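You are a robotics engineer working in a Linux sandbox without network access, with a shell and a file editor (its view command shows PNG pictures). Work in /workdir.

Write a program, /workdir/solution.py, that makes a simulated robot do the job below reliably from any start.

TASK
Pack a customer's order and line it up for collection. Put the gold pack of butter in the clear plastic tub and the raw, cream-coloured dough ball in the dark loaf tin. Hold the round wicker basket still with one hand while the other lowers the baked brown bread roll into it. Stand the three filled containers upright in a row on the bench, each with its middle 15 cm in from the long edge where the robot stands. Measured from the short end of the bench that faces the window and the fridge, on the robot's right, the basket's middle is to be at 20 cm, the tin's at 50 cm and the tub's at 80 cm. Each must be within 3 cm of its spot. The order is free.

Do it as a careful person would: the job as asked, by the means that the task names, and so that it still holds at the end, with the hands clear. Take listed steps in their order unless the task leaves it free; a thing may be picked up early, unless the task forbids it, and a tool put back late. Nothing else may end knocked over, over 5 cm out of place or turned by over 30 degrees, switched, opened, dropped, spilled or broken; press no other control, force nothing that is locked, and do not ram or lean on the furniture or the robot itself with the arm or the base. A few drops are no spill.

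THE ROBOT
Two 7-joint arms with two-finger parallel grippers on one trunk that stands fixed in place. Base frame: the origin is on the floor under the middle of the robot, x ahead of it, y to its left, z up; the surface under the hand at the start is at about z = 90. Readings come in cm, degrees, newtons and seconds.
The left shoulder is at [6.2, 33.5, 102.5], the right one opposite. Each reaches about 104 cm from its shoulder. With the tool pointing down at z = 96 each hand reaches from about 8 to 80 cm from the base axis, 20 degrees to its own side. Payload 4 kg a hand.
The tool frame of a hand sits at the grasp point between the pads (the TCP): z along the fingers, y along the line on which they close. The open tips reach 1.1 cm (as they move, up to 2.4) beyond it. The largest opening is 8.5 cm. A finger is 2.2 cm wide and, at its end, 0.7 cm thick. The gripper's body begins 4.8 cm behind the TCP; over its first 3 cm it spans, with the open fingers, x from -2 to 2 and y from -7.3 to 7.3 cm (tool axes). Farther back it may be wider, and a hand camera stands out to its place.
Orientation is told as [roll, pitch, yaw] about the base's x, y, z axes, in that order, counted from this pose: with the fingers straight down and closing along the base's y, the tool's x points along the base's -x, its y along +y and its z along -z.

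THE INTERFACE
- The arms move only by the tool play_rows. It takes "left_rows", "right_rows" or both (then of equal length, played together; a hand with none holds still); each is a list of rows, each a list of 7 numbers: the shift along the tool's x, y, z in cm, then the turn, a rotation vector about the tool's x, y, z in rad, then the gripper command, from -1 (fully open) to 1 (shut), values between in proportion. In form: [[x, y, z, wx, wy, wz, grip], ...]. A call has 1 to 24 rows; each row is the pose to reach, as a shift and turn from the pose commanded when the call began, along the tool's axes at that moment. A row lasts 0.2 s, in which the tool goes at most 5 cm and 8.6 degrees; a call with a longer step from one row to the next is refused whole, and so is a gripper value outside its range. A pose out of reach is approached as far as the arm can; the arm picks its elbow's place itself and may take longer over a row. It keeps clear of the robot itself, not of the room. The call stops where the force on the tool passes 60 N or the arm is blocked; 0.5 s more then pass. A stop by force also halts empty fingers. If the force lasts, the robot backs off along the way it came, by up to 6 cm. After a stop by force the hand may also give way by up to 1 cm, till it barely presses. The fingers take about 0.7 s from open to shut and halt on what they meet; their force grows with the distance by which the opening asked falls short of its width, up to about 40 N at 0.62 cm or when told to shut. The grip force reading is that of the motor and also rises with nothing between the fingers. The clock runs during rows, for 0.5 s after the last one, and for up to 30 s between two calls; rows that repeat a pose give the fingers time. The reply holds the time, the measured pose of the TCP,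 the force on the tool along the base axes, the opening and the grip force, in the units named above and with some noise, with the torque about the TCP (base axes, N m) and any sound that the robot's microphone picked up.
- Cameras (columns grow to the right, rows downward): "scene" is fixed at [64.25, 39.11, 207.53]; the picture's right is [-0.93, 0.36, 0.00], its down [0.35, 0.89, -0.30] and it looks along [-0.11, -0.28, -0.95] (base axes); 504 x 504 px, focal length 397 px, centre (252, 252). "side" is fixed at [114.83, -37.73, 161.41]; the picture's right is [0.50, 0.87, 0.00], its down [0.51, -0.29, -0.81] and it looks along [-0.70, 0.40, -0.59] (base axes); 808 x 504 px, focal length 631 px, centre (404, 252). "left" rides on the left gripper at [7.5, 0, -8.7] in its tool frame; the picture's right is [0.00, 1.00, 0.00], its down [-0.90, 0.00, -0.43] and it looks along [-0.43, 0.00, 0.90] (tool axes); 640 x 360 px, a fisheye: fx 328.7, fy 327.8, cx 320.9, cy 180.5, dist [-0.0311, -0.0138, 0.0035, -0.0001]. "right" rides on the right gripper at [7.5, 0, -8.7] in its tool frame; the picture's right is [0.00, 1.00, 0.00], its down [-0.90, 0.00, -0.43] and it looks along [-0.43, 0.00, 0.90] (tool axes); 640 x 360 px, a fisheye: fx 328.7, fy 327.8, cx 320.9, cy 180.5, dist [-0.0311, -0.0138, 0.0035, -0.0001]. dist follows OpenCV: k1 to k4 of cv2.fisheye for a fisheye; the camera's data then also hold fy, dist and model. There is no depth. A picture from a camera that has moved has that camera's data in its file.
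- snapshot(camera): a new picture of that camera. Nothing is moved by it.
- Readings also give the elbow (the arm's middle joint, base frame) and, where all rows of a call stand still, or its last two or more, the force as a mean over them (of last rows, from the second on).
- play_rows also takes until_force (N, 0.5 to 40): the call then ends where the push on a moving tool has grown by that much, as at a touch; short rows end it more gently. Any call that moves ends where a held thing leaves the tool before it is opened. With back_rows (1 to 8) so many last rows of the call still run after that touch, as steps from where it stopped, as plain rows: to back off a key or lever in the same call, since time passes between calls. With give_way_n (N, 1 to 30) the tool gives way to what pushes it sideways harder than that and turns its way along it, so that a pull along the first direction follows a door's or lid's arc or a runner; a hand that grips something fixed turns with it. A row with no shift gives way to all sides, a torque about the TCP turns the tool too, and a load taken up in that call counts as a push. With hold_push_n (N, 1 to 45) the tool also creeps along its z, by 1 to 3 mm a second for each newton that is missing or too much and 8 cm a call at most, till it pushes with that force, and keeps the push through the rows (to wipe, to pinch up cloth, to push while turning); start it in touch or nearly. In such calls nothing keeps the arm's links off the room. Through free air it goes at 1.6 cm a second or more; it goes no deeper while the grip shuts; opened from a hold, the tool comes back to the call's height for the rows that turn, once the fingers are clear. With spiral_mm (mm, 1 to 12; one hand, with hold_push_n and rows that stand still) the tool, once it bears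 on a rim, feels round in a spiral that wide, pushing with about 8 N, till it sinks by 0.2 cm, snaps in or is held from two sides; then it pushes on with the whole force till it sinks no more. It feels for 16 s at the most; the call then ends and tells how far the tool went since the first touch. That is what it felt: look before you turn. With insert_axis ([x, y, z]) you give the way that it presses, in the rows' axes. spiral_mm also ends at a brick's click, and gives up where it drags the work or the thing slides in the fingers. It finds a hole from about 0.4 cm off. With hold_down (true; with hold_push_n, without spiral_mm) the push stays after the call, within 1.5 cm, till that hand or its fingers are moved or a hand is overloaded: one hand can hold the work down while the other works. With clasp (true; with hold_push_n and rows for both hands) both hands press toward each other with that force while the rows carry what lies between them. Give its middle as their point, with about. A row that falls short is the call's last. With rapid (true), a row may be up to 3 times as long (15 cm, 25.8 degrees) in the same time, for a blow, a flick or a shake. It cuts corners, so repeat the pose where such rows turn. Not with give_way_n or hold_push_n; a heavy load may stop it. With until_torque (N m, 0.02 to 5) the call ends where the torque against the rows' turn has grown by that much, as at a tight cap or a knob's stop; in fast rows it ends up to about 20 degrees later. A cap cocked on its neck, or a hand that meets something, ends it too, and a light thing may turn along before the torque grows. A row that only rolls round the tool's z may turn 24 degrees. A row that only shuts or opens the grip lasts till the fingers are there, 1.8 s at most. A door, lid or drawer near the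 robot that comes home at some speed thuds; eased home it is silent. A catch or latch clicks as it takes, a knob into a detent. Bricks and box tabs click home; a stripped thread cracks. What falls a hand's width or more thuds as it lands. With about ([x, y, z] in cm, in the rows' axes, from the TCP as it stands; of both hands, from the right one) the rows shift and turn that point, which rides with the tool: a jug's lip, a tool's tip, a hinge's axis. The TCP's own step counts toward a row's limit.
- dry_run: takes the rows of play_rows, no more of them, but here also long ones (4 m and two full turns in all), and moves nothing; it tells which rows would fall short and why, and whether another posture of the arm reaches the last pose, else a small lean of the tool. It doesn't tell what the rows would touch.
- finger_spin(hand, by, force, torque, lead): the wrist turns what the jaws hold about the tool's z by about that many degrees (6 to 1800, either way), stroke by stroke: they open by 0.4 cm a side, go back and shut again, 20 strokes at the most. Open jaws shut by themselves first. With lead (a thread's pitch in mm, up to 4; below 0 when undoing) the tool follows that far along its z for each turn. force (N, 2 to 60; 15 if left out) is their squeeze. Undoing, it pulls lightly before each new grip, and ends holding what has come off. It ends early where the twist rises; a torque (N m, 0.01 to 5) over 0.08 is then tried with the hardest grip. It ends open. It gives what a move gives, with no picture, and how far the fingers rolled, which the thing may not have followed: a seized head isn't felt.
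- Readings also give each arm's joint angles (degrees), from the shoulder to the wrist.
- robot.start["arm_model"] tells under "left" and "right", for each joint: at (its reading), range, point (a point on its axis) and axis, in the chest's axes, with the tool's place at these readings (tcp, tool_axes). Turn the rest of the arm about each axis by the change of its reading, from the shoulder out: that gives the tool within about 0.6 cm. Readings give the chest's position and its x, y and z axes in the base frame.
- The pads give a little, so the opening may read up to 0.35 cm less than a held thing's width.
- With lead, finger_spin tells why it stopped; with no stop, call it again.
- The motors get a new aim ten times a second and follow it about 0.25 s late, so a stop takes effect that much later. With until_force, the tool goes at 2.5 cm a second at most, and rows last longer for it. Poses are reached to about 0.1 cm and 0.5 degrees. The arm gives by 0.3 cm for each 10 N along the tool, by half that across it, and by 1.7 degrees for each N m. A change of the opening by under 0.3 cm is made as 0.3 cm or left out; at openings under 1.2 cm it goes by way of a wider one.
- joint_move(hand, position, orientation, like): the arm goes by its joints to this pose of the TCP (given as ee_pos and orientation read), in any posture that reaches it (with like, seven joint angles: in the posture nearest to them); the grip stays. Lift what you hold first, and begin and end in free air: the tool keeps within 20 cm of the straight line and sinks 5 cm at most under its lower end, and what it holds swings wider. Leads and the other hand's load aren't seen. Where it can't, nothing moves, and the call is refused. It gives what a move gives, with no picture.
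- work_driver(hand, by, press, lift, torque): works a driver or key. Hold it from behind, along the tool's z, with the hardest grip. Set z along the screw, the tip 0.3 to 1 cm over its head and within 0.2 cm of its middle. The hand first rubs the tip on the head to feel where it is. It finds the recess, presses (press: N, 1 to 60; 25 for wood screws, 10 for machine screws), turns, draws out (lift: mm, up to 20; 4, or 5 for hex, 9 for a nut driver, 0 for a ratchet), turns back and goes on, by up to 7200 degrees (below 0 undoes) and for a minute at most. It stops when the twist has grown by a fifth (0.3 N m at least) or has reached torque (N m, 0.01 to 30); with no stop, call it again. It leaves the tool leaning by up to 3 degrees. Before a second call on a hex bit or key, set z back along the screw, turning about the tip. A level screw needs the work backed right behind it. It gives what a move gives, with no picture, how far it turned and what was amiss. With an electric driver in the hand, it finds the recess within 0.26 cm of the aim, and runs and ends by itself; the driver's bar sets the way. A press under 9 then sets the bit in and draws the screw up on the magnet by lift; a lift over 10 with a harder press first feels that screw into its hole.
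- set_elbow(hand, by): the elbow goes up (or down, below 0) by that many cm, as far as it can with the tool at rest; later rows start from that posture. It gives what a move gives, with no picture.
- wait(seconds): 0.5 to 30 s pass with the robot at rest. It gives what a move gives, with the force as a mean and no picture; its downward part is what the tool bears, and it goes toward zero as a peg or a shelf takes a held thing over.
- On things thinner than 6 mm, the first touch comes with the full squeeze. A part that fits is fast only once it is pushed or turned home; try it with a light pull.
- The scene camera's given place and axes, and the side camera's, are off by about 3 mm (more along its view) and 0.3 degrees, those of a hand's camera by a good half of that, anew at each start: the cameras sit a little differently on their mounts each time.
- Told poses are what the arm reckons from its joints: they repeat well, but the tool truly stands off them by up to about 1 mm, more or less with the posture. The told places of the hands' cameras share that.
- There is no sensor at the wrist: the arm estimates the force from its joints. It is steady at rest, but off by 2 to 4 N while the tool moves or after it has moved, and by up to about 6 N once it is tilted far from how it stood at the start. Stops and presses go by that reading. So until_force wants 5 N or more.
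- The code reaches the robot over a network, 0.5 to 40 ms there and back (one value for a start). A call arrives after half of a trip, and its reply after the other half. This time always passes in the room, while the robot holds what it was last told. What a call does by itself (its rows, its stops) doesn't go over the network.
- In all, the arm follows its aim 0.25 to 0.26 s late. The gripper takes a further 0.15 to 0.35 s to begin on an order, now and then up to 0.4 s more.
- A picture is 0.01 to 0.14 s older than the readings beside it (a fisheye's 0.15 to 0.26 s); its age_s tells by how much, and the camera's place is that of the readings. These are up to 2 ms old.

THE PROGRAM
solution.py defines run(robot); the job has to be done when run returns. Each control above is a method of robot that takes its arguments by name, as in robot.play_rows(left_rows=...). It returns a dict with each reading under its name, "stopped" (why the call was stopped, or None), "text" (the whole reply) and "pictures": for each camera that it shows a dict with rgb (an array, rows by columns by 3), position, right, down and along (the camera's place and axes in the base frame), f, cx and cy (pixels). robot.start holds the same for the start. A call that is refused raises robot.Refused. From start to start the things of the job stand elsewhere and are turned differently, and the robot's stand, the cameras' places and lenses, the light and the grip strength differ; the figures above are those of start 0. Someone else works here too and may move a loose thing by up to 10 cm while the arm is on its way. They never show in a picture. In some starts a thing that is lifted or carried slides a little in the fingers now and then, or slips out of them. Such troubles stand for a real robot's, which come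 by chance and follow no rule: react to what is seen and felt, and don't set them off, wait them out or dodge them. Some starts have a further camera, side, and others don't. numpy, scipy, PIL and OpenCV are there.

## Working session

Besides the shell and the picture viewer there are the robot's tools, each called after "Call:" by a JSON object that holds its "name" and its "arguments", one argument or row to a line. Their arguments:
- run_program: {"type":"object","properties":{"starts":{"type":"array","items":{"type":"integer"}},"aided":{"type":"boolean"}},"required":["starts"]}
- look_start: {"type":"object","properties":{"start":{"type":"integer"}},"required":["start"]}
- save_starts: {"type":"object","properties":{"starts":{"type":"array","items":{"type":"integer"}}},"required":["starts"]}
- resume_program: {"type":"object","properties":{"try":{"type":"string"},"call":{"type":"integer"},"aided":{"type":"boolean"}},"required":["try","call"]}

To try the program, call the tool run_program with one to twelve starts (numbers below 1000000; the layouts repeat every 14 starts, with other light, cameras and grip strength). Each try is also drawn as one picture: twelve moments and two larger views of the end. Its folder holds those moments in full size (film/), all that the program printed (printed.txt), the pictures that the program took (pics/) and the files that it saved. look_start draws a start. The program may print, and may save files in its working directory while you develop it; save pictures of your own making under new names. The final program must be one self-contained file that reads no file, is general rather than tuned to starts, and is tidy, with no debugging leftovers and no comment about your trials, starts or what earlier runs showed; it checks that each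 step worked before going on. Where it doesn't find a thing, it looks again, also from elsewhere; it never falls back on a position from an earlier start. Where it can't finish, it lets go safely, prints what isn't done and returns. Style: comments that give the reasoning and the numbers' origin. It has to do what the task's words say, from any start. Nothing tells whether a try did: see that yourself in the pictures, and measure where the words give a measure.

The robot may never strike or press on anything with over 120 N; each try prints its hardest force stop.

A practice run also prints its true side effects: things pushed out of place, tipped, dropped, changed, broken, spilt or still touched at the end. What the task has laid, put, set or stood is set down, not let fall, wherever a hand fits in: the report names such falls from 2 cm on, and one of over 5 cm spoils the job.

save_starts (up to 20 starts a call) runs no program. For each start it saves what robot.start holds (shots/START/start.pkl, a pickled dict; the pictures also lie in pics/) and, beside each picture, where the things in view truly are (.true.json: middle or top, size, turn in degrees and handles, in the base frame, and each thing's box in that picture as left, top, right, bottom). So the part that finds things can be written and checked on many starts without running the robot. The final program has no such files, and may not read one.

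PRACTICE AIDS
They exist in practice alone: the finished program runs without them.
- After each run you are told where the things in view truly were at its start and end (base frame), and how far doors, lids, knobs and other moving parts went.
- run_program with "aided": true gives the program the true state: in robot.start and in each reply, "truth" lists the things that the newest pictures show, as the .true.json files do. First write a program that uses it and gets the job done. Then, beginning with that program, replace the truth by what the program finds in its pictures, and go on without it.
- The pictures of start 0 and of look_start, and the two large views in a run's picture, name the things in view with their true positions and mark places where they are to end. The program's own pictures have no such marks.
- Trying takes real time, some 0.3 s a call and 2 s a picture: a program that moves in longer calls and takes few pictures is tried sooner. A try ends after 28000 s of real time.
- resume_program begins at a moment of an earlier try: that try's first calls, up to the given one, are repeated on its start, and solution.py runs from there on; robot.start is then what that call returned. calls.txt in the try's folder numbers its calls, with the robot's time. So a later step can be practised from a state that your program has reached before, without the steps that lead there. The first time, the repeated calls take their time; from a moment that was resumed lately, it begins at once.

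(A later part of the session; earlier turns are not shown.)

```bash
cd /workdir; ls; wc -l src/*.py; cat dev/mk.sh; ls runs 2>/dev/null | tail -20
```

```text
dev
pics
runs
shots
solution.py
src
start0
tmp
  222 src/p0_head.py
  254 src/p1_arm.py
  321 src/p2_plan.py
   67 src/p3a_view.py
  316 src/p3b_match.py
  193 src/p3c_sight.py
  187 src/p4_job.py
 1560 total
cd /workdir
P="src/p0_head.py src/p1_arm.py src/p3a_view.py src/p3b_match.py src/p3c_sight.py src/p2_plan.py src/p4_job.py"
case $1 in
 dev) cat $P dev/log.py dev/rec.py $2 > solution.py;;
 final) cat $P > solution.py;;
esac
python3 -c "import ast;ast.parse(open('solution.py').read())"; wc -l solution.py
024_start125
024_start126
024_start127
025_start105
025_start124
025_start126
026_start115
027_start126
028_start14
028_start15
028_start16
028_start17
028_start18
028_start19
029_start20
029_start22
029_start23
029_start24
029_start25
029_start27
```

```bash
cd /workdir; cat src/p0_head.py src/p3a_view.py src/p3b_match.py
```

```text
"""Pack an order (butter in the tub, dough in the tin, roll in the basket) and line it up.

The program goes round one loop: look at the bench, plan the next step that is possible with room
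to spare, look at its things from close by, do the step, and look again. No step relies on an
earlier one having worked, so a thing that was moved or has slipped is simply dealt with anew.

Lengths are in cm, angles in degrees, forces in N, places in the robot's base frame.
"""
from contextlib import suppress
from dataclasses import dataclass, replace
from functools import cache
from typing import Callable

import cv2
import numpy as np
from scipy import ndimage
from scipy.spatial.distance import cdist
from scipy.spatial.transform import Rotation

# ------------------------------------------------------------------------------------------------
# The job and its things
# ------------------------------------------------------------------------------------------------

BENCH_Z = 90.0                                          # from the robot's description
CONTENT = {"basket": "roll", "tin": "dough", "tub": "butter"}
FROM_END = {"basket": 20.0, "tin": 50.0, "tub": 80.0}   # from the task
FROM_EDGE = 15.0                                        # from the task
ON_SPOT = 1.5       # the task allows 3 cm; the rest is left for errors of the cameras
FLOOR = 0.7         # thickness of a container's bottom
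TALL_CLUTTER = 4.7  # other things on the bench are taken to be as tall as a rolling pin
WIDEST = 8.5        # the gripper's largest opening
UP = np.array([0.0, 0.0, 1.0])


@dataclass(frozen=True)
class Shape:
    """A thing's measured body: a rectangle with rounded corners, drawn up to its height."""
    half: tuple         # half length and half width
    corner: float       # radius of the corners
    height: float
    gape: float         # the opening of the fingers to come down on it,
    squeeze: float      # the one that is asked for to hold it,
    release: float      # and the one to let it go
    wall: float = 0.0   # containers: thickness at the rim
    flare: float = 0.0  # containers: slope of the wall
    pinch: float = 0.0  # containers: lean of the fingers at which it hangs level from its rim
    dome: float = 0.0   # soft things: radius by which the upper edge is rounded

    @property
    def held(self):
        """The opening while it is held."""
        return self.wall or self.squeeze


SHAPES = {
    # A container is pinched by its rim, with 1.15 cm between the rim and each open pad.
    "basket": Shape((8.8, 8.8), 8.8, 6.3, 3.1, 0.0, 3.1, wall=0.8, flare=15, pinch=15),
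    "tub": Shape((8.8, 8.1), 3.0, 10.0, 4.0, 0.0, 4.0, wall=1.7, flare=8, pinch=8),
    # The tin's rolled rim is a hinge between the pads; it stops sagging where the outer
    # fingertip meets the wall, some 10 degrees beyond the wall's own slope.
    "tin": Shape((12.5, 6.5), 1.5, 7.0, 3.3, 0.0, 3.3, wall=1.0, flare=13, pinch=22),
    # 0.6 cm less than its width gives 20 N or more, eight times its weight. Opened any wider than
    # this to let it go, the finger links would jam in the tub.
    "butter": Shape((5.0, 3.1), 0.2, 4.0, 8.0, 5.6, 6.8),
    "butter on its side": Shape((5.0, 2.0), 0.2, 6.2, 6.5, 3.4, 4.8),   # as it may land if it slips
    "butter on its end": Shape((3.1, 2.0), 0.2, 10.0, 6.5, 3.4, 4.8),
    # These squeezes stay under the 7 N that dent soft food. Dough yields, so it needs more.
    "roll": Shape((4.45, 4.45), 4.45, 5.4, WIDEST, 6.6, WIDEST, dome=3.0),
    "dough": Shape((4.7, 4.2), 4.2, 4.8, WIDEST, 6.0, WIDEST, dome=2.5),
    # Dough stays much as the fingers have pressed it, so from then on its size is measured.
    "dough, squeezed": Shape((5.1, 3.5), 3.5, 5.0, WIDEST, 5.5, WIDEST, dome=2.5),
}
SQUEEZED = ", squeezed"
SOFT = ("roll", "dough")
OPAQUE = ("tin", "basket")


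def heading(angle):
    """Unit vectors in the bench's plane, as (..., 3)."""
    angle = np.radians(angle)
    return np.stack([np.cos(angle), np.sin(angle), np.zeros_like(angle)], -1)


def turn(axis, angle):
    """Rotation matrices about unit axes."""
    return Rotation.from_rotvec(np.radians(angle)[..., None] * np.asarray(axis)).as_matrix()


def wrap(angle, period=360.0):
    return (angle + period / 2) % period - period / 2


def rounded_box(x, y, half, corner):
    """Signed distance to a rounded rectangle round the origin, negative inside."""
    dx, dy = np.abs(x) - half[0] + corner, np.abs(y) - half[1] + corner
    outside = np.hypot(np.maximum(dx, 0), np.maximum(dy, 0))
    return outside + np.minimum(np.maximum(dx, dy), 0) - corner


def evenly(loop, count):
    """So many rows at even distances along a closed line; its first two columns are x and y."""
    loop = np.vstack([loop, loop[:1]])
    along = np.r_[0, np.cumsum(np.linalg.norm(np.diff(loop[:, :2], axis=0), axis=1))]
    at = np.linspace(0, along[-1], count, endpoint=False)
    return np.stack([np.interp(at, along, column) for column in loop.T], -1)


def outline(half, corner, spacing):
    """Evenly spaced points on a rounded rectangle and their outward normals."""
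    normals = heading(np.concatenate([np.linspace(a, a + 90, 24) for a in (0, 90, 180, 270)]))[:, :2]
    signs = np.repeat([[1, 1], [-1, 1], [-1, -1], [1, -1]], 24, axis=0)
    points = signs * (np.array(half) - corner) + corner * normals
    length = 4 * sum(half) - (8 - 2 * np.pi) * corner
    even = evenly(np.hstack([points, normals]), max(8, round(length / spacing)))
    return even[:, :2], even[:, 2:]


def slab(side, above):
    """Distance to an upright body, from the distances beside it and above it."""
    return (np.hypot(np.maximum(side, 0), np.maximum(above, 0))
            + np.minimum(np.maximum(side, above), 0))


@dataclass(frozen=True)
class Thing:
    name: str
    x: float
    y: float
    yaw: float = 0.0            # direction of its length
    foot: float = BENCH_Z
    stance: str = ""            # where it doesn't lie or look as usual
    half: tuple = None          # of squeezed dough: its half length and half width as they are seen

    @property
    def shape(self):
        shape = SHAPES[self.name + self.stance]
        if self.half:   # 1.2 cm under its width holds it with 2 N; more would make it too long
            squeeze = min(shape.squeeze, 2 * self.half[1] - 1.2)
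            return replace(shape, half=self.half, corner=self.half[1], squeeze=squeeze)
        return shape

    @property
    def handled(self):
        """As it is once the fingers have closed on it."""
        return replace(self, stance=SQUEEZED) if self.name == "dough" else self

    @property
    def base(self):
        return np.array([self.x, self.y, self.foot])

    @property
    def axes(self):
        return turn(UP, self.yaw)

    def apart(self, other):
        return float(np.hypot(self.x - other.x, self.y - other.y))

    def beside(self, points):
        """Distance of points from its outline as seen from above."""
        local = (points - self.base) @ self.axes
        return rounded_box(local[..., 0], local[..., 1], self.shape.half, self.shape.corner)

    def distance(self, points):
        """Distance of points from its body; a container counts as its wall alone."""
        shape, side, up = self.shape, self.beside(points), points[..., 2] - self.foot
        if not shape.wall:
            return slab(side + shape.dome, up - shape.height + shape.dome) - shape.dome
        sin, cos = np.sin(np.radians(shape.flare)), np.cos(np.radians(shape.flare))
        side, up = side + shape.wall / 2, up - shape.height + shape.wall / 2
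        return np.hypot(side * cos - up * sin, np.maximum(side * sin + up * cos, 0)) - shape.wall / 2

    def hull(self):
        """Points round its bottom, its middle and its top."""
        shape = self.shape
        points, normals = outline(shape.half, shape.corner, 2.0)
        taper = np.tan(np.radians(shape.flare)) * shape.height
        rings = [np.c_[points - inset * normals, np.full(len(points), part * shape.height)]
                 for part, inset in ((0, taper), (0.5, taper / 2), (1, shape.dome * 0.7))]
        return np.vstack(rings) @ self.axes.T + self.base

    def holds(self, item):
        return self.name in CONTENT and self.beside(item.base) < -2.5   # its wall and a bit

    def overlaps(self, other, gap):
        return min(self.beside(other.hull()).min(), other.beside(self.base)) < gap

    def differs(self, other, by):
        """Whether their outlines lie further apart than this, on the whole."""
        points = outline(other.shape.half, other.shape.corner, 1.0)[0]
        gaps = self.beside(other.base + points @ other.axes[:, :2].T)
        gap = max(np.sqrt(np.mean(gaps ** 2)), 0.7 * self.apart(other))     # equal for round things
        return self.stance != other.stance or gap > by


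def rearranged(things, moved):
    """The things by name once one of them has moved, together with whatever lies in it."""
    old, result = things.get(moved.name, moved), {**things, moved.name: moved}
    for item in things.values():
        if item.name not in CONTENT and old.holds(item):
            x, y, _ = moved.base + moved.axes @ old.axes.T @ (item.base - old.base)
            result[item.name] = replace(item, x=x, y=y, yaw=item.yaw + moved.yaw - old.yaw)
    return result


@dataclass(frozen=True)
class Bench:
    corner: np.ndarray      # the near corner on the robot's right
    yaw: float              # direction from the near edge into the bench

    def inside(self, points):
        """How far points lie inside the two edges that are within the robot's reach."""
        return ((points - self.corner) @ turn(UP, self.yaw))[..., :2].min(-1)

    def spot(self, name):
        x, y, _ = self.corner + turn(UP, self.yaw) @ [FROM_EDGE, FROM_END[name], 0]
        return Thing(name, x, y, self.yaw)


class Setback(Exception):
    """A step can't go on as planned; the bench has to be looked at again."""


# ------------------------------------------------------------------------------------------------
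# Pictures
# ------------------------------------------------------------------------------------------------

# Logarithms of R, G and B are mixed into lightness, redness and yellowness. Exposure and colour
# cast then only add a constant, which is taken off by counting from the bench's own colour.
TONES = np.array([[1 / 3, 1 / 3, 1 / 3], [1, -1, 0], [0, 1, -1]], np.float32).T
FISHEYE_RADIUS = 335    # px; beyond it the picture is black


def grid(xs, ys, z):
    x, y = np.meshgrid(xs, ys, indexing="ij")
    return np.stack([x, y, np.full_like(x, z)], -1)


class View:
    """One picture, to be read at places in the room. The given balls hide what is behind them."""

    def __init__(self, picture, balls, correction=0.0):
        self.camera = picture
        self.screens = []       # opaque containers, whose walls hide what lies low
        self.eye = np.array(picture["position"], float) + correction
        self.axes = np.array([picture[key] for key in ("right", "down", "along")], float).T
        clear = np.ones(picture["rgb"].shape[:2], np.float32)
        if "dist" in picture:
            v, u = np.indices(clear.shape)
            clear[np.hypot(u - picture["cx"], v - picture["cy"]) > FISHEYE_RADIUS] = 0
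        middles, radii = balls
        ahead = (middles - self.eye) @ self.axes[:, 2] > radii
        sizes = 1.3 * radii[ahead] / self.pixel_size(middles[ahead]) + 4
        for (u, v), size in zip(self.pixels(middles[ahead]).clip(-9999, 9999), sizes):
            cv2.circle(clear, (round(u), round(v)), round(size), 0, -1)
        # The 8 keeps the grain of dark pixels from growing in the logarithm.
        self.layers = np.dstack([np.log(picture["rgb"].astype(np.float32) + 8) @ TONES, clear])
        tones, seen = self.read(grid(np.arange(38.0, 90), np.arange(-48.0, 48), BENCH_Z))
        if seen.any():
            wood = seen & (tones[0] > np.percentile(tones[0, seen], 80) - 0.5)
            self.layers[..., :3] -= np.median(tones[:, wood], axis=1)

    def pixel_size(self, points):
        return np.linalg.norm(points - self.eye, axis=-1) / self.camera["f"]

    def pixels(self, points):
        camera, rays = self.camera, (points - self.eye) @ self.axes
        if "dist" in camera:
            off = np.maximum(np.hypot(rays[..., 0], rays[..., 1]), 1e-9)
            angle = np.minimum(np.arctan2(off, rays[..., 2]), 1.5)
            scale = angle * np.polyval([*camera["dist"][::-1], 1], angle ** 2) / off
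        else:
            scale = 1 / np.maximum(rays[..., 2], 1e-3)
        focal = [camera["f"], camera.get("fy", camera["f"])]
        return rays[..., :2] * scale[..., None] * focal + [camera["cx"], camera["cy"]]

    def read(self, points, blur=0.0):
        """The tones at points (rows, columns, 3), blurred by so many pixels, and which are seen."""
        layers = cv2.GaussianBlur(self.layers, (0, 0), blur) if blur > 0.5 else self.layers
        values = cv2.remap(layers, self.pixels(points).astype(np.float32), None, cv2.INTER_LINEAR)
        seen = values[..., 3] > 0.97
        for screen in self.screens:
            below = screen.foot + screen.shape.height - points[..., 2:]
            if below.min() > 1.0:
                rays = self.eye - points
                at_rim = screen.beside(points + rays * below / rays[..., 2:])
                seen &= np.where(screen.beside(points) < 0, at_rim < -screen.shape.wall, at_rim > 0.3)
        return np.moveaxis(values[..., :3], -1, 0), seen


# ------------------------------------------------------------------------------------------------
# Finding things, the bench and clutter in pictures
# ------------------------------------------------------------------------------------------------

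@dataclass(frozen=True)
class Look:
    """How a thing shows in a picture; the numbers are measured from pictures of it."""
    sign: Callable      # of lightness, redness and yellowness; higher on the thing than round it
    faint: float        # a step of this size in the sign counts as half of a sure edge
    tones: tuple        # the ranges of lightness, redness and yellowness inside its outline
    least: float        # the sureness from which on it counts as seen
    period: float = 0   # the turn after which it looks the same; 0 for round things
    band: float = 0     # where only its rim stands out: the rim's width


# Where a sign is cut off, more would only bring out the thing's print or the grain of the wood.
LOOKS = {
    "tin": Look(lambda light, red, yellow: np.minimum(-0.5 * light - 2 * yellow, 0.75), 0.2,
                ((-2.0, -0.25), (-0.2, 0.08), (-0.4, 0.02)), 0.2, 180),
    # Its rim is lighter than the shade beside it, and than the weave inside.
    "basket": Look(lambda light, red, yellow: light, 0.05,
                   ((-0.7, 0.25), (-0.04, 0.2), (-0.04, 0.2)), 0.3, band=0.6),
    # The clear lip draws whatever is behind it toward a light grey.
    "tub": Look(lambda light, red, yellow: -np.hypot(0.6 * (light + 0.1), red + yellow + 0.5), 0.03,
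< truncated lines 314-326 >
...f body(name, shape):
    """Points whose outline is what the cameras see of a thing, in its own axes."""
    if name == "basket":
        rings = [(6.3, (8.82, 8.82), 8.82)]
    elif name == "tub":
        rings = [(9.85, (8.75, 8.1), 3.7)]
    elif name == "tin":
        rings = [(0.0, (9.6, 3.6), 1.0), (6.7, (12.55, 6.55), 1.7)]
    elif name in SOFT:          # a dome that is widest 1.3 cm up
        rings = [(1.3 + np.sin(a) * (shape.height - 1.0 if a > 0 else 1.3),
                  np.cos(a) * np.array(shape.half), np.cos(a) * shape.corner)
                 for a in np.radians([-60, -30, 0, 15, 30, 45, 60, 75])]
    else:
        rings = [(z, shape.half, shape.corner) for z in (0.15, shape.height - 0.15)]
    return np.vstack([np.c_[points, np.full(len(points), z)] for z, half, corner in rings
                      for points in [outline(half, corner, 0.5)[0]]])


def contour_height(thing):
    rim = body(thing.name, thing.shape)[-1, 2]
    return thing.foot + (rim if thing.name in CONTENT else thing.shape.height / 2)


def contour(thing, eye, count):
    """Evenly spaced points on a thing's outline as seen from eye, and their outward normals."""
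    z = contour_height(thing)
    rays = body(thing.name, thing.shape) @ thing.axes.T + thing.base - eye
    flat = eye + rays * ((z - eye[2]) / rays[:, 2:])
    loop = flat[cv2.convexHull(flat[:, :2].astype(np.float32), returnPoints=False).ravel()]
    points = evenly(loop, count)
    normals = np.cross(np.roll(points, -1, 0) - np.roll(points, 1, 0), UP)
    return points, normals / np.linalg.norm(normals, axis=1, keepdims=True)


def slope(values, width, axis=-1):
    """The height of the step down at each place, for steps that are blurred by about width."""
    orders = [int(n == axis % values.ndim) for n in range(values.ndim)]
    return -2.5 * np.ravel(width)[-1] * ndimage.gaussian_filter(values, width, order=orders)


def clarity(view, points):
    """A picture shows a place the better the nearer it is, and the more from above."""
    rays = view.eye - points
    return view.pixel_size(points) ** -0.5 * (rays[..., 2] / np.linalg.norm(rays, axis=-1)) ** 3


def precision(view, points, normals):
    """One over the squared error that is to be expected of an edge's place in a picture.

    A camera is off by up to 0.3 degrees and a few mm. Where the line of sight slants across the
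    edge this grows, and an error of the edge's height is added."""
    rays = view.eye - points
    slant = (rays * normals).sum(-1) / rays[..., 2]
    camera = 0.12 + 0.005 * np.linalg.norm(rays, axis=-1)
    return 1 / (camera ** 2 * (1 + slant ** 2) + (0.7 * slant) ** 2)


def worth(view, thing):
    """How well a picture tells a thing's place; under a third of the outline is of no use."""
    points, normals = contour(thing, view.eye, 40)
    shown = view.read(points[None])[1][0]
    return np.mean(shown * precision(view, points, normals)) if shown.mean() > 0.35 else 0.0


def best_views(views, thing):
    """The few pictures that tell most about a thing. Those from one place share their errors, so
    only one of them is taken: among equals the first."""
    best = []
    for value, view in sorted(((worth(view, thing), view) for view in views), key=lambda each: -each[0]):
        if value > 0 and all(np.linalg.norm(view.eye - other.eye) > 3 for other in best):
            best.append(view)
    return best[:5]


SPACING = 0.08
ACROSS = np.arange(-50, 41) * SPACING   # where a picture is read across an outline


def crossings(view, thing):
    """Lines across a thing's outline: their places and directions, how sure an edge is along each,
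    the tones along it, and what of it is seen."""
    look = LOOKS[thing.name]
    points, normals = contour(thing, view.eye, 240)
    tones, seen = view.read(points[:, None] + ACROSS[:, None] * normals[:, None])
    # Each three neighbouring lines are merged, against the grain of the picture.
    sign = look.sign(*tones).reshape(80, 3, -1).mean(1)
    # The blur grows with the distance, as the error of a camera's calibration does.
    width = (0.1 + 0.002 * np.linalg.norm(thing.base - view.eye)) / SPACING
    seen = ndimage.minimum_filter1d(seen.reshape(80, 3, -1).all(1), 1 + 2 * round(1.5 * width))
    step = slope(sign, (0, width))
    if look.band:
        step = (seen * step - ndimage.shift(seen * step, (0, round(look.band / SPACING)), order=0)) / 2
    # A bold edge counts little more than a faint one, so that a whole faint outline beats a part
    # of some other thing's.
    sure = seen * step / (np.abs(step) + look.faint)
    return points[1::3], normals[1::3], sure, tones[:, 1::3], seen


def nudge(views, thing, *choices):
    """Of all these changes of x, y, yaw, half length and half width, the one that lays a thing's
    outline best on the edges in the pictures."""
    nudges = np.stack(np.meshgrid(*choices), -1).reshape(-1, 5)
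    sums = np.zeros(len(nudges))
    for view in views:
        points, normals, sure, _, _ = crossings(view, thing)
        moves = np.c_[normals[:, :2], np.radians(np.cross(points - thing.base, normals)[:, 2]),
                      np.abs(normals @ thing.axes)[:, :2]]
        at = np.clip((nudges @ moves.T - ACROSS[0]) / SPACING, 0, len(ACROSS) - 1.001)
        line, index = np.arange(len(moves)), at.astype(int)
        sure = sure[line, index] + (at - index) * np.diff(sure)[line, index]
        sums += (sure * precision(view, points, normals)).mean(1)
    sums /= sum(worth(view, thing) for view in views) + 1e-9
    # Along a side whose ends aren't seen nothing tells its place, and it stays where it is.
    return nudges[np.argmax(sums - 0.015 * np.linalg.norm(nudges[:, [0, 1, 3, 4]], axis=1))]


def fit(views, thing):
    """Shift and turn a thing, and stretch squeezed dough, until it fits the pictures."""
    twist = {"roll": 0, "basket": 0, "dough": 24}.get(thing.name, 5)
    for scale in (1.0, 0.4, 0.15):
        shifts = scale * np.linspace(-1.4, 1.4, 15)
        turns = scale * np.unique(np.linspace(-twist, twist, 7))
        dx, dy, dyaw, _, _ = nudge(views, thing, shifts, shifts, turns, 0, 0)
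        thing = replace(thing, x=thing.x + dx, y=thing.y + dy, yaw=thing.yaw + dyaw)
        if thing.stance == SQUEEZED:    # it never gets shorter or wider than it was
            half = thing.shape.half + nudge(views, thing, 0, 0, 0, shifts, shifts)[3:]
            thing = replace(thing, half=tuple(np.clip(half, (4.5, 2.4), (6.2, 4.2)).round(2)))
    return thing


def sureness(views, thing):
    """How well pictures bear a thing out, from 0 to 1: an edge along its outline, with its colour
    inside. Other things often match a part of the outline, so only the worse half counts."""
    depth = 1.2 if thing.name in CONTENT else 3.0
    low, high = np.transpose(LOOKS[thing.name].tones)
    scores, weights = [0.0], [0.4]      # a doubt that one distant glimpse doesn't outweigh
    for view in views:
        _, _, sure, tones, seen = crossings(view, thing)
        on, inside = seen[:, ACROSS == 0].ravel(), seen & (-depth < ACROSS) & (ACROSS < -0.3 * depth)
        if on.sum() < 16 or not inside.any():
            continue
        # Stretches of a tenth of the outline are judged; each may be off as the calibration is.
        leeway = 0.25 + 0.005 * np.linalg.norm(thing.base - view.eye)
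        stretches = ndimage.uniform_filter1d(sure[on][:, np.abs(ACROSS) < leeway], 8, 0, mode="wrap")
        colour = np.median(tones[:, inside], axis=1)
        if np.all((low < colour) & (colour < high)):
            scores.append(np.sort(stretches.max(1))[:on.sum() // 2].mean())
        else:
            scores.append(0.0)
        weights.append(clarity(view, thing.base) * on.mean())
    # Glare can hide a thing from one camera, so the pictures that do show it count for more.
    return np.sqrt(np.average(np.maximum(scores, 0) ** 2, weights=weights))


def snugness(views, thing):
    """How closely a thing's outline lies on the edges in the pictures; it only serves to compare."""
    lines = [(view, *crossings(view, thing)) for view in views]
    return sum(sure[:, ACROSS == 0].ravel() @ precision(view, points, normals)
               for view, points, normals, sure, _, _ in lines)


def truest(views, thing):
    """A thing fitted to pictures. The sides of the dough and the tub differ by only 1 to 1.4 cm, and
    a pack that stands up is hard to read from afar, so these are also tried at other turns."""
    if thing.name == "dough":
        matches = [fit(views, replace(thing, yaw=thing.yaw + by)) for by in (0, -60, 60)]
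        return max(matches, key=lambda match: snugness(views, match))
    match = fit(views, thing)
    if thing.name == "tub" or thing.stance:
        turned = fit(views, replace(match, yaw=match.yaw + 90))
        if sureness(views, turned) > sureness(views, match) + 0.02:
            return turned
    return match


def edge_map(views, points, sign, faint, width):
    """How sure a downward edge of a sign is along x and y, at each point of a square grid."""
    cell = points[1, 0, 0] - points[0, 0, 0]
    edges, weights = 0.0, 1e-6
    for view in views:
        tones, seen = view.read(points, blur=0.4 * cell / view.pixel_size(points).min())
        step = np.stack([slope(sign(*tones), (width, width), axis) for axis in (0, 1)], -1)
        part = (ndimage.minimum_filter(seen, 5) * clarity(view, points))[..., None]
        edges = edges + part * step / (np.linalg.norm(step, axis=-1, keepdims=True) + faint)
        weights = weights + part
    return (edges / weights).astype(np.float32)


def guesses(views, thing, low, high):
    """The four likeliest poses of a thing with its middle between two corners, to about a cm."""
    look, cell = LOOKS[thing.name], 0.4
    rim = round((np.hypot(*thing.shape.half) + 1) / cell)
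    xs, ys = (np.arange(a - rim * cell, b + rim * cell, cell) for a, b in zip(low, high))
    edges = edge_map(views, grid(xs, ys, contour_height(thing)), look.sign, look.faint,
                     0.8 if look.band else 1.3)
    yaws = np.arange(0, look.period, 60 / thing.shape.half[0]) if look.period else [0.0]
    scores = []
    for yaw in yaws:
        spots, normals = contour(replace(thing, x=0, y=0, yaw=yaw), 1e4 * UP, 400)
        pattern = np.zeros((2 * rim + 1, 2 * rim + 1, 2), np.float32)
        for inset, sense in [(0, 1), (look.band, -1)] if look.band else [(0, 1)]:
            cells = np.round((spots - inset * normals)[:, :2] / cell).astype(int) + rim
            np.add.at(pattern, tuple(cells.T), sense * normals[:, :2])
        scores.append(cv2.matchTemplate(edges, pattern, cv2.TM_CCORR))
    best, which = np.max(scores, axis=0), np.argmax(scores, axis=0)
    peaks = np.argwhere(best == ndimage.maximum_filter(best, 11))
    peaks = peaks[np.argsort(-best[tuple(peaks.T)])[:4]]
    return [replace(thing, x=xs[i + rim], y=ys[k + rim], yaw=yaws[which[i, k]]) for i, k in peaks]


def find_bench(views):
    """The two straight edges, at a right angle, where light wood ends toward the robot and toward
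    its right. None if they don't show."""
    cell = 0.25
    # Seen at a slant, the edges show as if they lay half a cm under the top.
    points = grid(np.arange(5, 90, cell), np.arange(-90, 60, cell), BENCH_Z - 0.5)
    edges = edge_map(views, points, lambda light, red, yellow: np.clip(light + yellow, -0.8, -0.05),
                     0.2, 1.3)
    found = []
    for yaw in np.arange(-15, 15.1, 0.25):
        axes = turn(UP, yaw)[:2, :2]
        offsets = np.round((points[..., :2] @ axes + 150) / cell).astype(int)
        rising = -edges @ axes
        # For each line square to an axis: the length of sure edge that lies on it.
        lengths = [ndimage.gaussian_filter1d(
            np.bincount(offsets[..., n].ravel(), rising[..., n].ravel()), 1.0) * cell for n in (0, 1)]
        corner = axes @ [length.argmax() * cell - 150 for length in lengths]
        found.append(([length.max() for length in lengths], Bench(np.r_[corner, BENCH_Z], yaw)))
    lengths, bench = max(found, key=lambda each: sum(each[0]))
    return bench if min(lengths) > 10 else None     # more than the edge of any loose thing gives


class Clutter:
    """A map of what else lies on the bench: whatever is duller than the wood and flour near it."""
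    CELL = 0.5

    def __init__(self):
        self.points = grid(np.arange(0, 110, self.CELL), np.arange(-90, 100, self.CELL), BENCH_Z + 1)
        self.tone = np.full(self.points.shape[:2], np.nan)
        self.contrast = np.zeros_like(self.tone)

    def cells(self, points):
        return (points - self.points[0, 0])[..., :2] / self.CELL

    def covered(self, things, eye):
        """Which cells the things hide from an eye, with 1.5 cm more for errors of their places."""
        mask = np.zeros(self.tone.shape, np.uint8)
        for thing in things:
            rays = thing.hull() - eye
            cells = self.cells(eye + rays * (self.points[0, 0, 2] - eye[2]) / rays[:, 2:])
            cv2.fillConvexPoly(mask, cv2.convexHull(np.round(cells[:, ::-1]).astype(np.int32)), 1)
        return ndimage.binary_dilation(mask, iterations=round(1.5 / self.CELL))

    def update(self, views, things, bench):
        sums, weights = 0.0, 1e-9
        for view in views:
            blur = 0.5 * self.CELL / view.pixel_size(self.points).min()
            (light, red, yellow), seen = view.read(self.points, blur)
            part = (seen & ~self.covered(things, view.eye)) * clarity(view, self.points) ** 2
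            # Steel and plastic are less yellow than the bench, turned wood is more red.
            sums, weights = sums + part * (light + yellow - red), weights + part
        # Cells that are seen only at a flat angle keep what is known of them.
        self.tone = np.where(weights > 0.3, sums / weights, self.tone)
        self.tone[(bench.inside(self.points) < 2) | self.covered(things, 1e4 * UP)] = np.nan
        near = ndimage.generic_filter(self.tone[::4, ::4], lambda tones: np.median(
            np.r_[0, tones[~np.isnan(tones)]]), 13).repeat(4, 0).repeat(4, 1)       # over 26 cm
        # A thing's shade fades over a few cm, and is deeper beside the tall opaque containers.
        shade = sum((0.9 if thing.name in OPAQUE else 0.35)
                    * np.exp(-np.maximum(thing.beside(self.points), 0) / 2.5) for thing in things)
        self.contrast = near - self.tone - shade

    def distances(self, contrast):
        """A function that tells how far points are from clutter of at least this contrast."""
        taken = ndimage.binary_opening(self.contrast > contrast, np.ones((3, 3)))
        taken[-1, -1] = True        # a far corner, so that a bare bench has distances too
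        gaps = self.CELL * (ndimage.distance_transform_edt(~taken) - 0.5)
        return lambda points: ndimage.map_coordinates(gaps, np.moveaxis(self.cells(points), -1, 0),
                                                      order=1, mode="nearest")
```

```bash
cd /workdir; sed -n 1,42p src/p3b_match.py; cat src/p3c_sight.py
```

```text
# ------------------------------------------------------------------------------------------------
# Finding things, the bench and clutter in pictures
# ------------------------------------------------------------------------------------------------

@dataclass(frozen=True)
class Look:
    """How a thing shows in a picture; the numbers are measured from pictures of it."""
    sign: Callable      # of lightness, redness and yellowness; higher on the thing than round it
    faint: float        # a step of this size in the sign counts as half of a sure edge
    tones: tuple        # the ranges of lightness, redness and yellowness inside its outline
    least: float        # the sureness from which on it counts as seen
    period: float = 0   # the turn after which it looks the same; 0 for round things
    band: float = 0     # where only its rim stands out: the rim's width


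# Where a sign is cut off, more would only bring out the thing's print or the grain of the wood.
LOOKS = {
    "tin": Look(lambda light, red, yellow: np.minimum(-0.5 * light - 2 * yellow, 0.75), 0.2,
                ((-2.0, -0.25), (-0.2, 0.08), (-0.4, 0.02)), 0.2, 180),
    # Its rim is lighter than the shade beside it, and than the weave inside.
    "basket": Look(lambda light, red, yellow: light, 0.05,
                   ((-0.7, 0.25), (-0.04, 0.2), (-0.04, 0.2)), 0.3, band=0.6),
    # The clear lip draws whatever is behind it toward a light grey.
    "tub": Look(lambda light, red, yellow: -np.hypot(0.6 * (light + 0.1), red + yellow + 0.5), 0.03,
                ((-0.4, 0.25), (-0.1, 0.1), (-0.17, 0.04)), 0.22, 180, band=1.45),
    "butter": Look(lambda light, red, yellow: np.minimum(yellow, 0.6), 0.2,
                   ((-1.5, 0.25), (-0.08, 0.3), (0.2, 3.0)), 0.22, 180),
    "roll": Look(lambda light, red, yellow: np.maximum(3 * red - 0.3 * light, 0.1), 0.1,
                 ((-0.7, 0.15), (0.1, 0.4), (-0.05, 0.35)), 0.3),
    # Lighter than wood, and more yellow for its redness than wood or flour are.
    "dough": Look(lambda light, red, yellow: light - 3 * red + 1.3 * yellow, 0.1,
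                  ((-0.2, 0.4), (-0.13, 0.02), (-0.18, 0.12)), 0.35, 180),
}


@cache
def body(name, shape):
    """Points whose outline is what the cameras see of a thing, in its own axes."""
    if name == "basket":
        rings = [(6.3, (8.82, 8.82), 8.82)]
    elif name == "tub":
        rings = [(9.85, (8.75, 8.1), 3.7)]
# ------------------------------------------------------------------------------------------------
# Looking
# ------------------------------------------------------------------------------------------------

# Poses of the left hand (x, y, yaw, pitch; the right one mirrors them) for a look over the bench:
# first over its two edges, then further afield, with the camera turned to look straight down.
VIEWPOINTS = (((40, 16, 0, 0), (39, 50, 50, 0)), ((58, 12, 180, -30), (56, 48, 180, -30)))
VIEW_Z = BENCH_Z + 33       # the hand's camera then sees some 90 by 45 cm
NEAR = 15.0                 # someone else moves a thing by 10 cm at the most


class Sight:
    """What is known of the bench, kept up to date from pictures."""

    def __init__(self, robot, arms):
        self.robot, self.arms = robot, arms
        # The fixed cameras, and by how much their told places have to be corrected.
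        self.fixed = {camera: 0.0 for camera in ("scene", "side") if camera in robot.start["pictures"]}
        self.bench, self.clutter = None, Clutter()
        self.things = {}
        self.evidence = {name: [] for name in LOOKS}    # its best pictures since a thing last moved
        self.sighted = set()        # the things that the latest look has borne out

    def views(self, cameras, load=None):
        self.robot.wait(seconds=0.5)        # a picture is up to 0.26 s older than its camera's place
        balls = [arm.balls(arm.pose, arm.read("opening"), arm.read("elbow")) for arm in self.arms]
        if load is not None:
            balls.append((np.vstack([load, load.mean(0)]), np.r_[np.full(len(load), 0.6), 2.6]))
        balls = [np.concatenate(parts) for parts in zip(*balls)]
        return [View(self.robot.snapshot(camera=camera)["pictures"][camera], balls,
                     self.fixed.get(camera, 0.0)) for camera in cameras]

    def settled(self, thing):
        """A thing at the height where it would rest; None where it can't be."""
        others = [other for other in self.things.values() if other.name != thing.name]
        if self.bench.inside(thing.base) < 1:
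            return None
        if thing.name in CONTENT:
            firm = [other for other in others if other.name in CONTENT and other.name in self.sighted]
            return None if any(other.overlaps(thing, -1.5) for other in firm) else thing
        return replace(thing, foot=BENCH_Z + FLOOR * any(other.holds(thing) for other in others))

    def search(self, views, name, around):
        """The best match of a thing, near a place or else on the whole bench, and its sureness."""
        low, high = self.bench.corner[:2], (100, 85)        # as far as the arms reach
        if around:
            low, high = around.base[:2] - NEAR, around.base[:2] + NEAR
        best, most = None, 0.0
        known = self.things[name].stance if name in self.things else ""
        stances = [key[len(name):] for key in SHAPES if key.startswith(name)]
        for stance in sorted(stances, key=lambda stance: stance != known):
            found = guesses(views, Thing(name, 0, 0, stance=stance), low, high)
            for guess in filter(None, map(self.settled, found)):
                telling = best_views(views, guess)
                match = truest(telling, guess)
                sure = sureness(telling, match) - (0.05 if stance else 0)
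                if sure > most:
                    best, most = match, sure
            if most > 0.45:
                break
        return best, most

    def track(self, views, name, everywhere):
        """See whether a thing is still where it was, else where it is, and measure its place."""
        look, prior = LOOKS[name], self.things.get(name)
        self.sighted.discard(name)
        for view in views:
            view.screens = [self.things[screen] for screen in OPAQUE if screen in self.things]
        found, sure, packed = None, 0.0, bool(prior) and prior.foot > BENCH_Z
        if prior:
            telling = best_views(views, prior)
            if not telling:
                return
            match = fit(telling, prior)
            sure = sureness(telling, match)
            # Nothing in an empty container has its content's colour, so there a faint outline does.
            if sure > (0.15 if packed else look.least):
                found = match
        if not found or not (packed or sure > 0.6):
            match, rival = self.search(views, name, None if everywhere else prior)
            if rival > max(look.least + 0.05, sure + 0.12):
                found = match
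        if not found:
            return
        # Older pictures still count unless it is further off than the errors of these explain.
        error = max(0.1, *(worth(view, found) for view in views)) ** -0.5
        if prior and not prior.differs(found, 0.5 + 1.6 * error):
            found = prior
        else:
            self.evidence[name] = []
        self.evidence[name] = best_views(views + self.evidence[name], found)
        found = truest(self.evidence[name], found)
        if prior:       # of the yaws at which it looks the same, the one nearest to what was known
            found = replace(found, yaw=prior.yaw + wrap(found.yaw - prior.yaw, look.period or 1e-6))
        self.things = rearranged(self.things, self.settled(found) or found)
        self.sighted.add(name)

    def take_in(self, views, everywhere):
        self.sighted = set()
        for name in LOOKS:      # the containers come first, as they may hide or hold the rest
            self.track(views, name, everywhere)
        self.clutter.update(views, self.things.values(), self.bench)

    def views_at_rest(self):
        for arm in self.arms:
            arm.withdraw()
        for arm in self.arms:
            arm.retire()
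        return self.views([*self.fixed, *(arm.name for arm in self.arms)])

    def views_from(self, arm, poses):
        views = []
        for pose in poses:
            arm.visit(pose)
            views += self.views([arm.name])
        arm.retire()
        return views

    def views_from_above(self, thing):
        """From 30 cm, and as near as can be to a pitch of -25 degrees, which looks straight down."""
        place = thing.base + 20 * UP
        arm = min(self.arms, key=lambda arm: np.linalg.norm(place - arm.shoulder))
        x, y, _ = arm.shoulder - place
        yaw = np.degrees(np.arctan2(y, x))
        poses = [Pose(place, pitched(yaw, pitch)) for pitch in (-25, -10, -40, 0)]
        return self.views_from(arm, [max(poses, key=lambda pose: min(arm.slack(pose), 0))])

    def update(self):
        """Take the hands out of the way and look with all cameras."""
        self.take_in(self.views_at_rest(), everywhere=False)

    def calibrate(self, views):
        """A fixed camera misplaces all things alike, by up to 2 cm; the hands' closer pictures tell
        by how much."""
        things = [self.things[name] for name in self.sighted]
        for camera, view in zip(self.fixed, views):
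            errors = [thing.base - fit([view], thing).base for thing in things if worth(view, thing)]
            if len(errors) > 2:
                view.eye += np.median(errors, axis=0)
                self.fixed[camera] += np.median(errors, axis=0)

    def doubtful(self, name):
        """Whether a thing needs a close look: a faint match may be something else, or flour, and
        the dough's narrow side can't be told from afar."""
        thing, views = self.things[name], self.evidence[name]
        close = any(clarity(view, thing.base) > 2.9 for view in views)      # as from 40 cm above
        return not close and (name == "dough" or sureness(views, thing) < 0.45)

    def survey(self):
        """Look over the bench with the hands' cameras too, and further afield if need be."""
        views = []
        for viewpoints in VIEWPOINTS:
            for arm in self.arms:
                views += self.views_from(arm, [
                    Pose(np.array([x, arm.side * y, VIEW_Z]), pitched(arm.side * yaw, pitch))
                    for x, y, yaw, pitch in viewpoints])
            at_rest = self.views_at_rest()
            views += at_rest
            self.bench = self.bench or find_bench(views)
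            if not self.bench:
                continue
            self.take_in(views, everywhere=True)
            self.calibrate(at_rest)
            for name in 2 * list(LOOKS):    # a close look may turn up another match
                if name in self.sighted and self.doubtful(name):
                    views += self.views_from_above(self.things[name])
                    self.track(views, name, everywhere=True)
            sighted = self.sighted
            self.update()       # in case a thing was moved in the meantime
            self.sighted |= sighted
            if len(self.sighted) == len(LOOKS):
                return
        # What was seen being packed is still taken to be there; anything else is lost.
        self.things = {name: thing for name, thing in self.things.items()
                       if name in self.sighted or thing.foot > BENCH_Z}

    def inspect(self, arm, names, load=None):
        """Look at some things from where a hand is; load is the hull of what it carries."""
        views = self.views([arm.name, "scene"], load)
        for name in LOOKS:
            if name in names and name in self.things:
                self.track(views, name, everywhere=False)

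    def doubt(self, thing):
        """A thing is about to be touched, which voids the pictures of it and of what it holds."""
        for name, other in self.things.items():
            if name == thing.name or thing.holds(other):
                self.evidence[name] = []

    def expect(self, moved):
        self.things = rearranged(self.things, moved)
```

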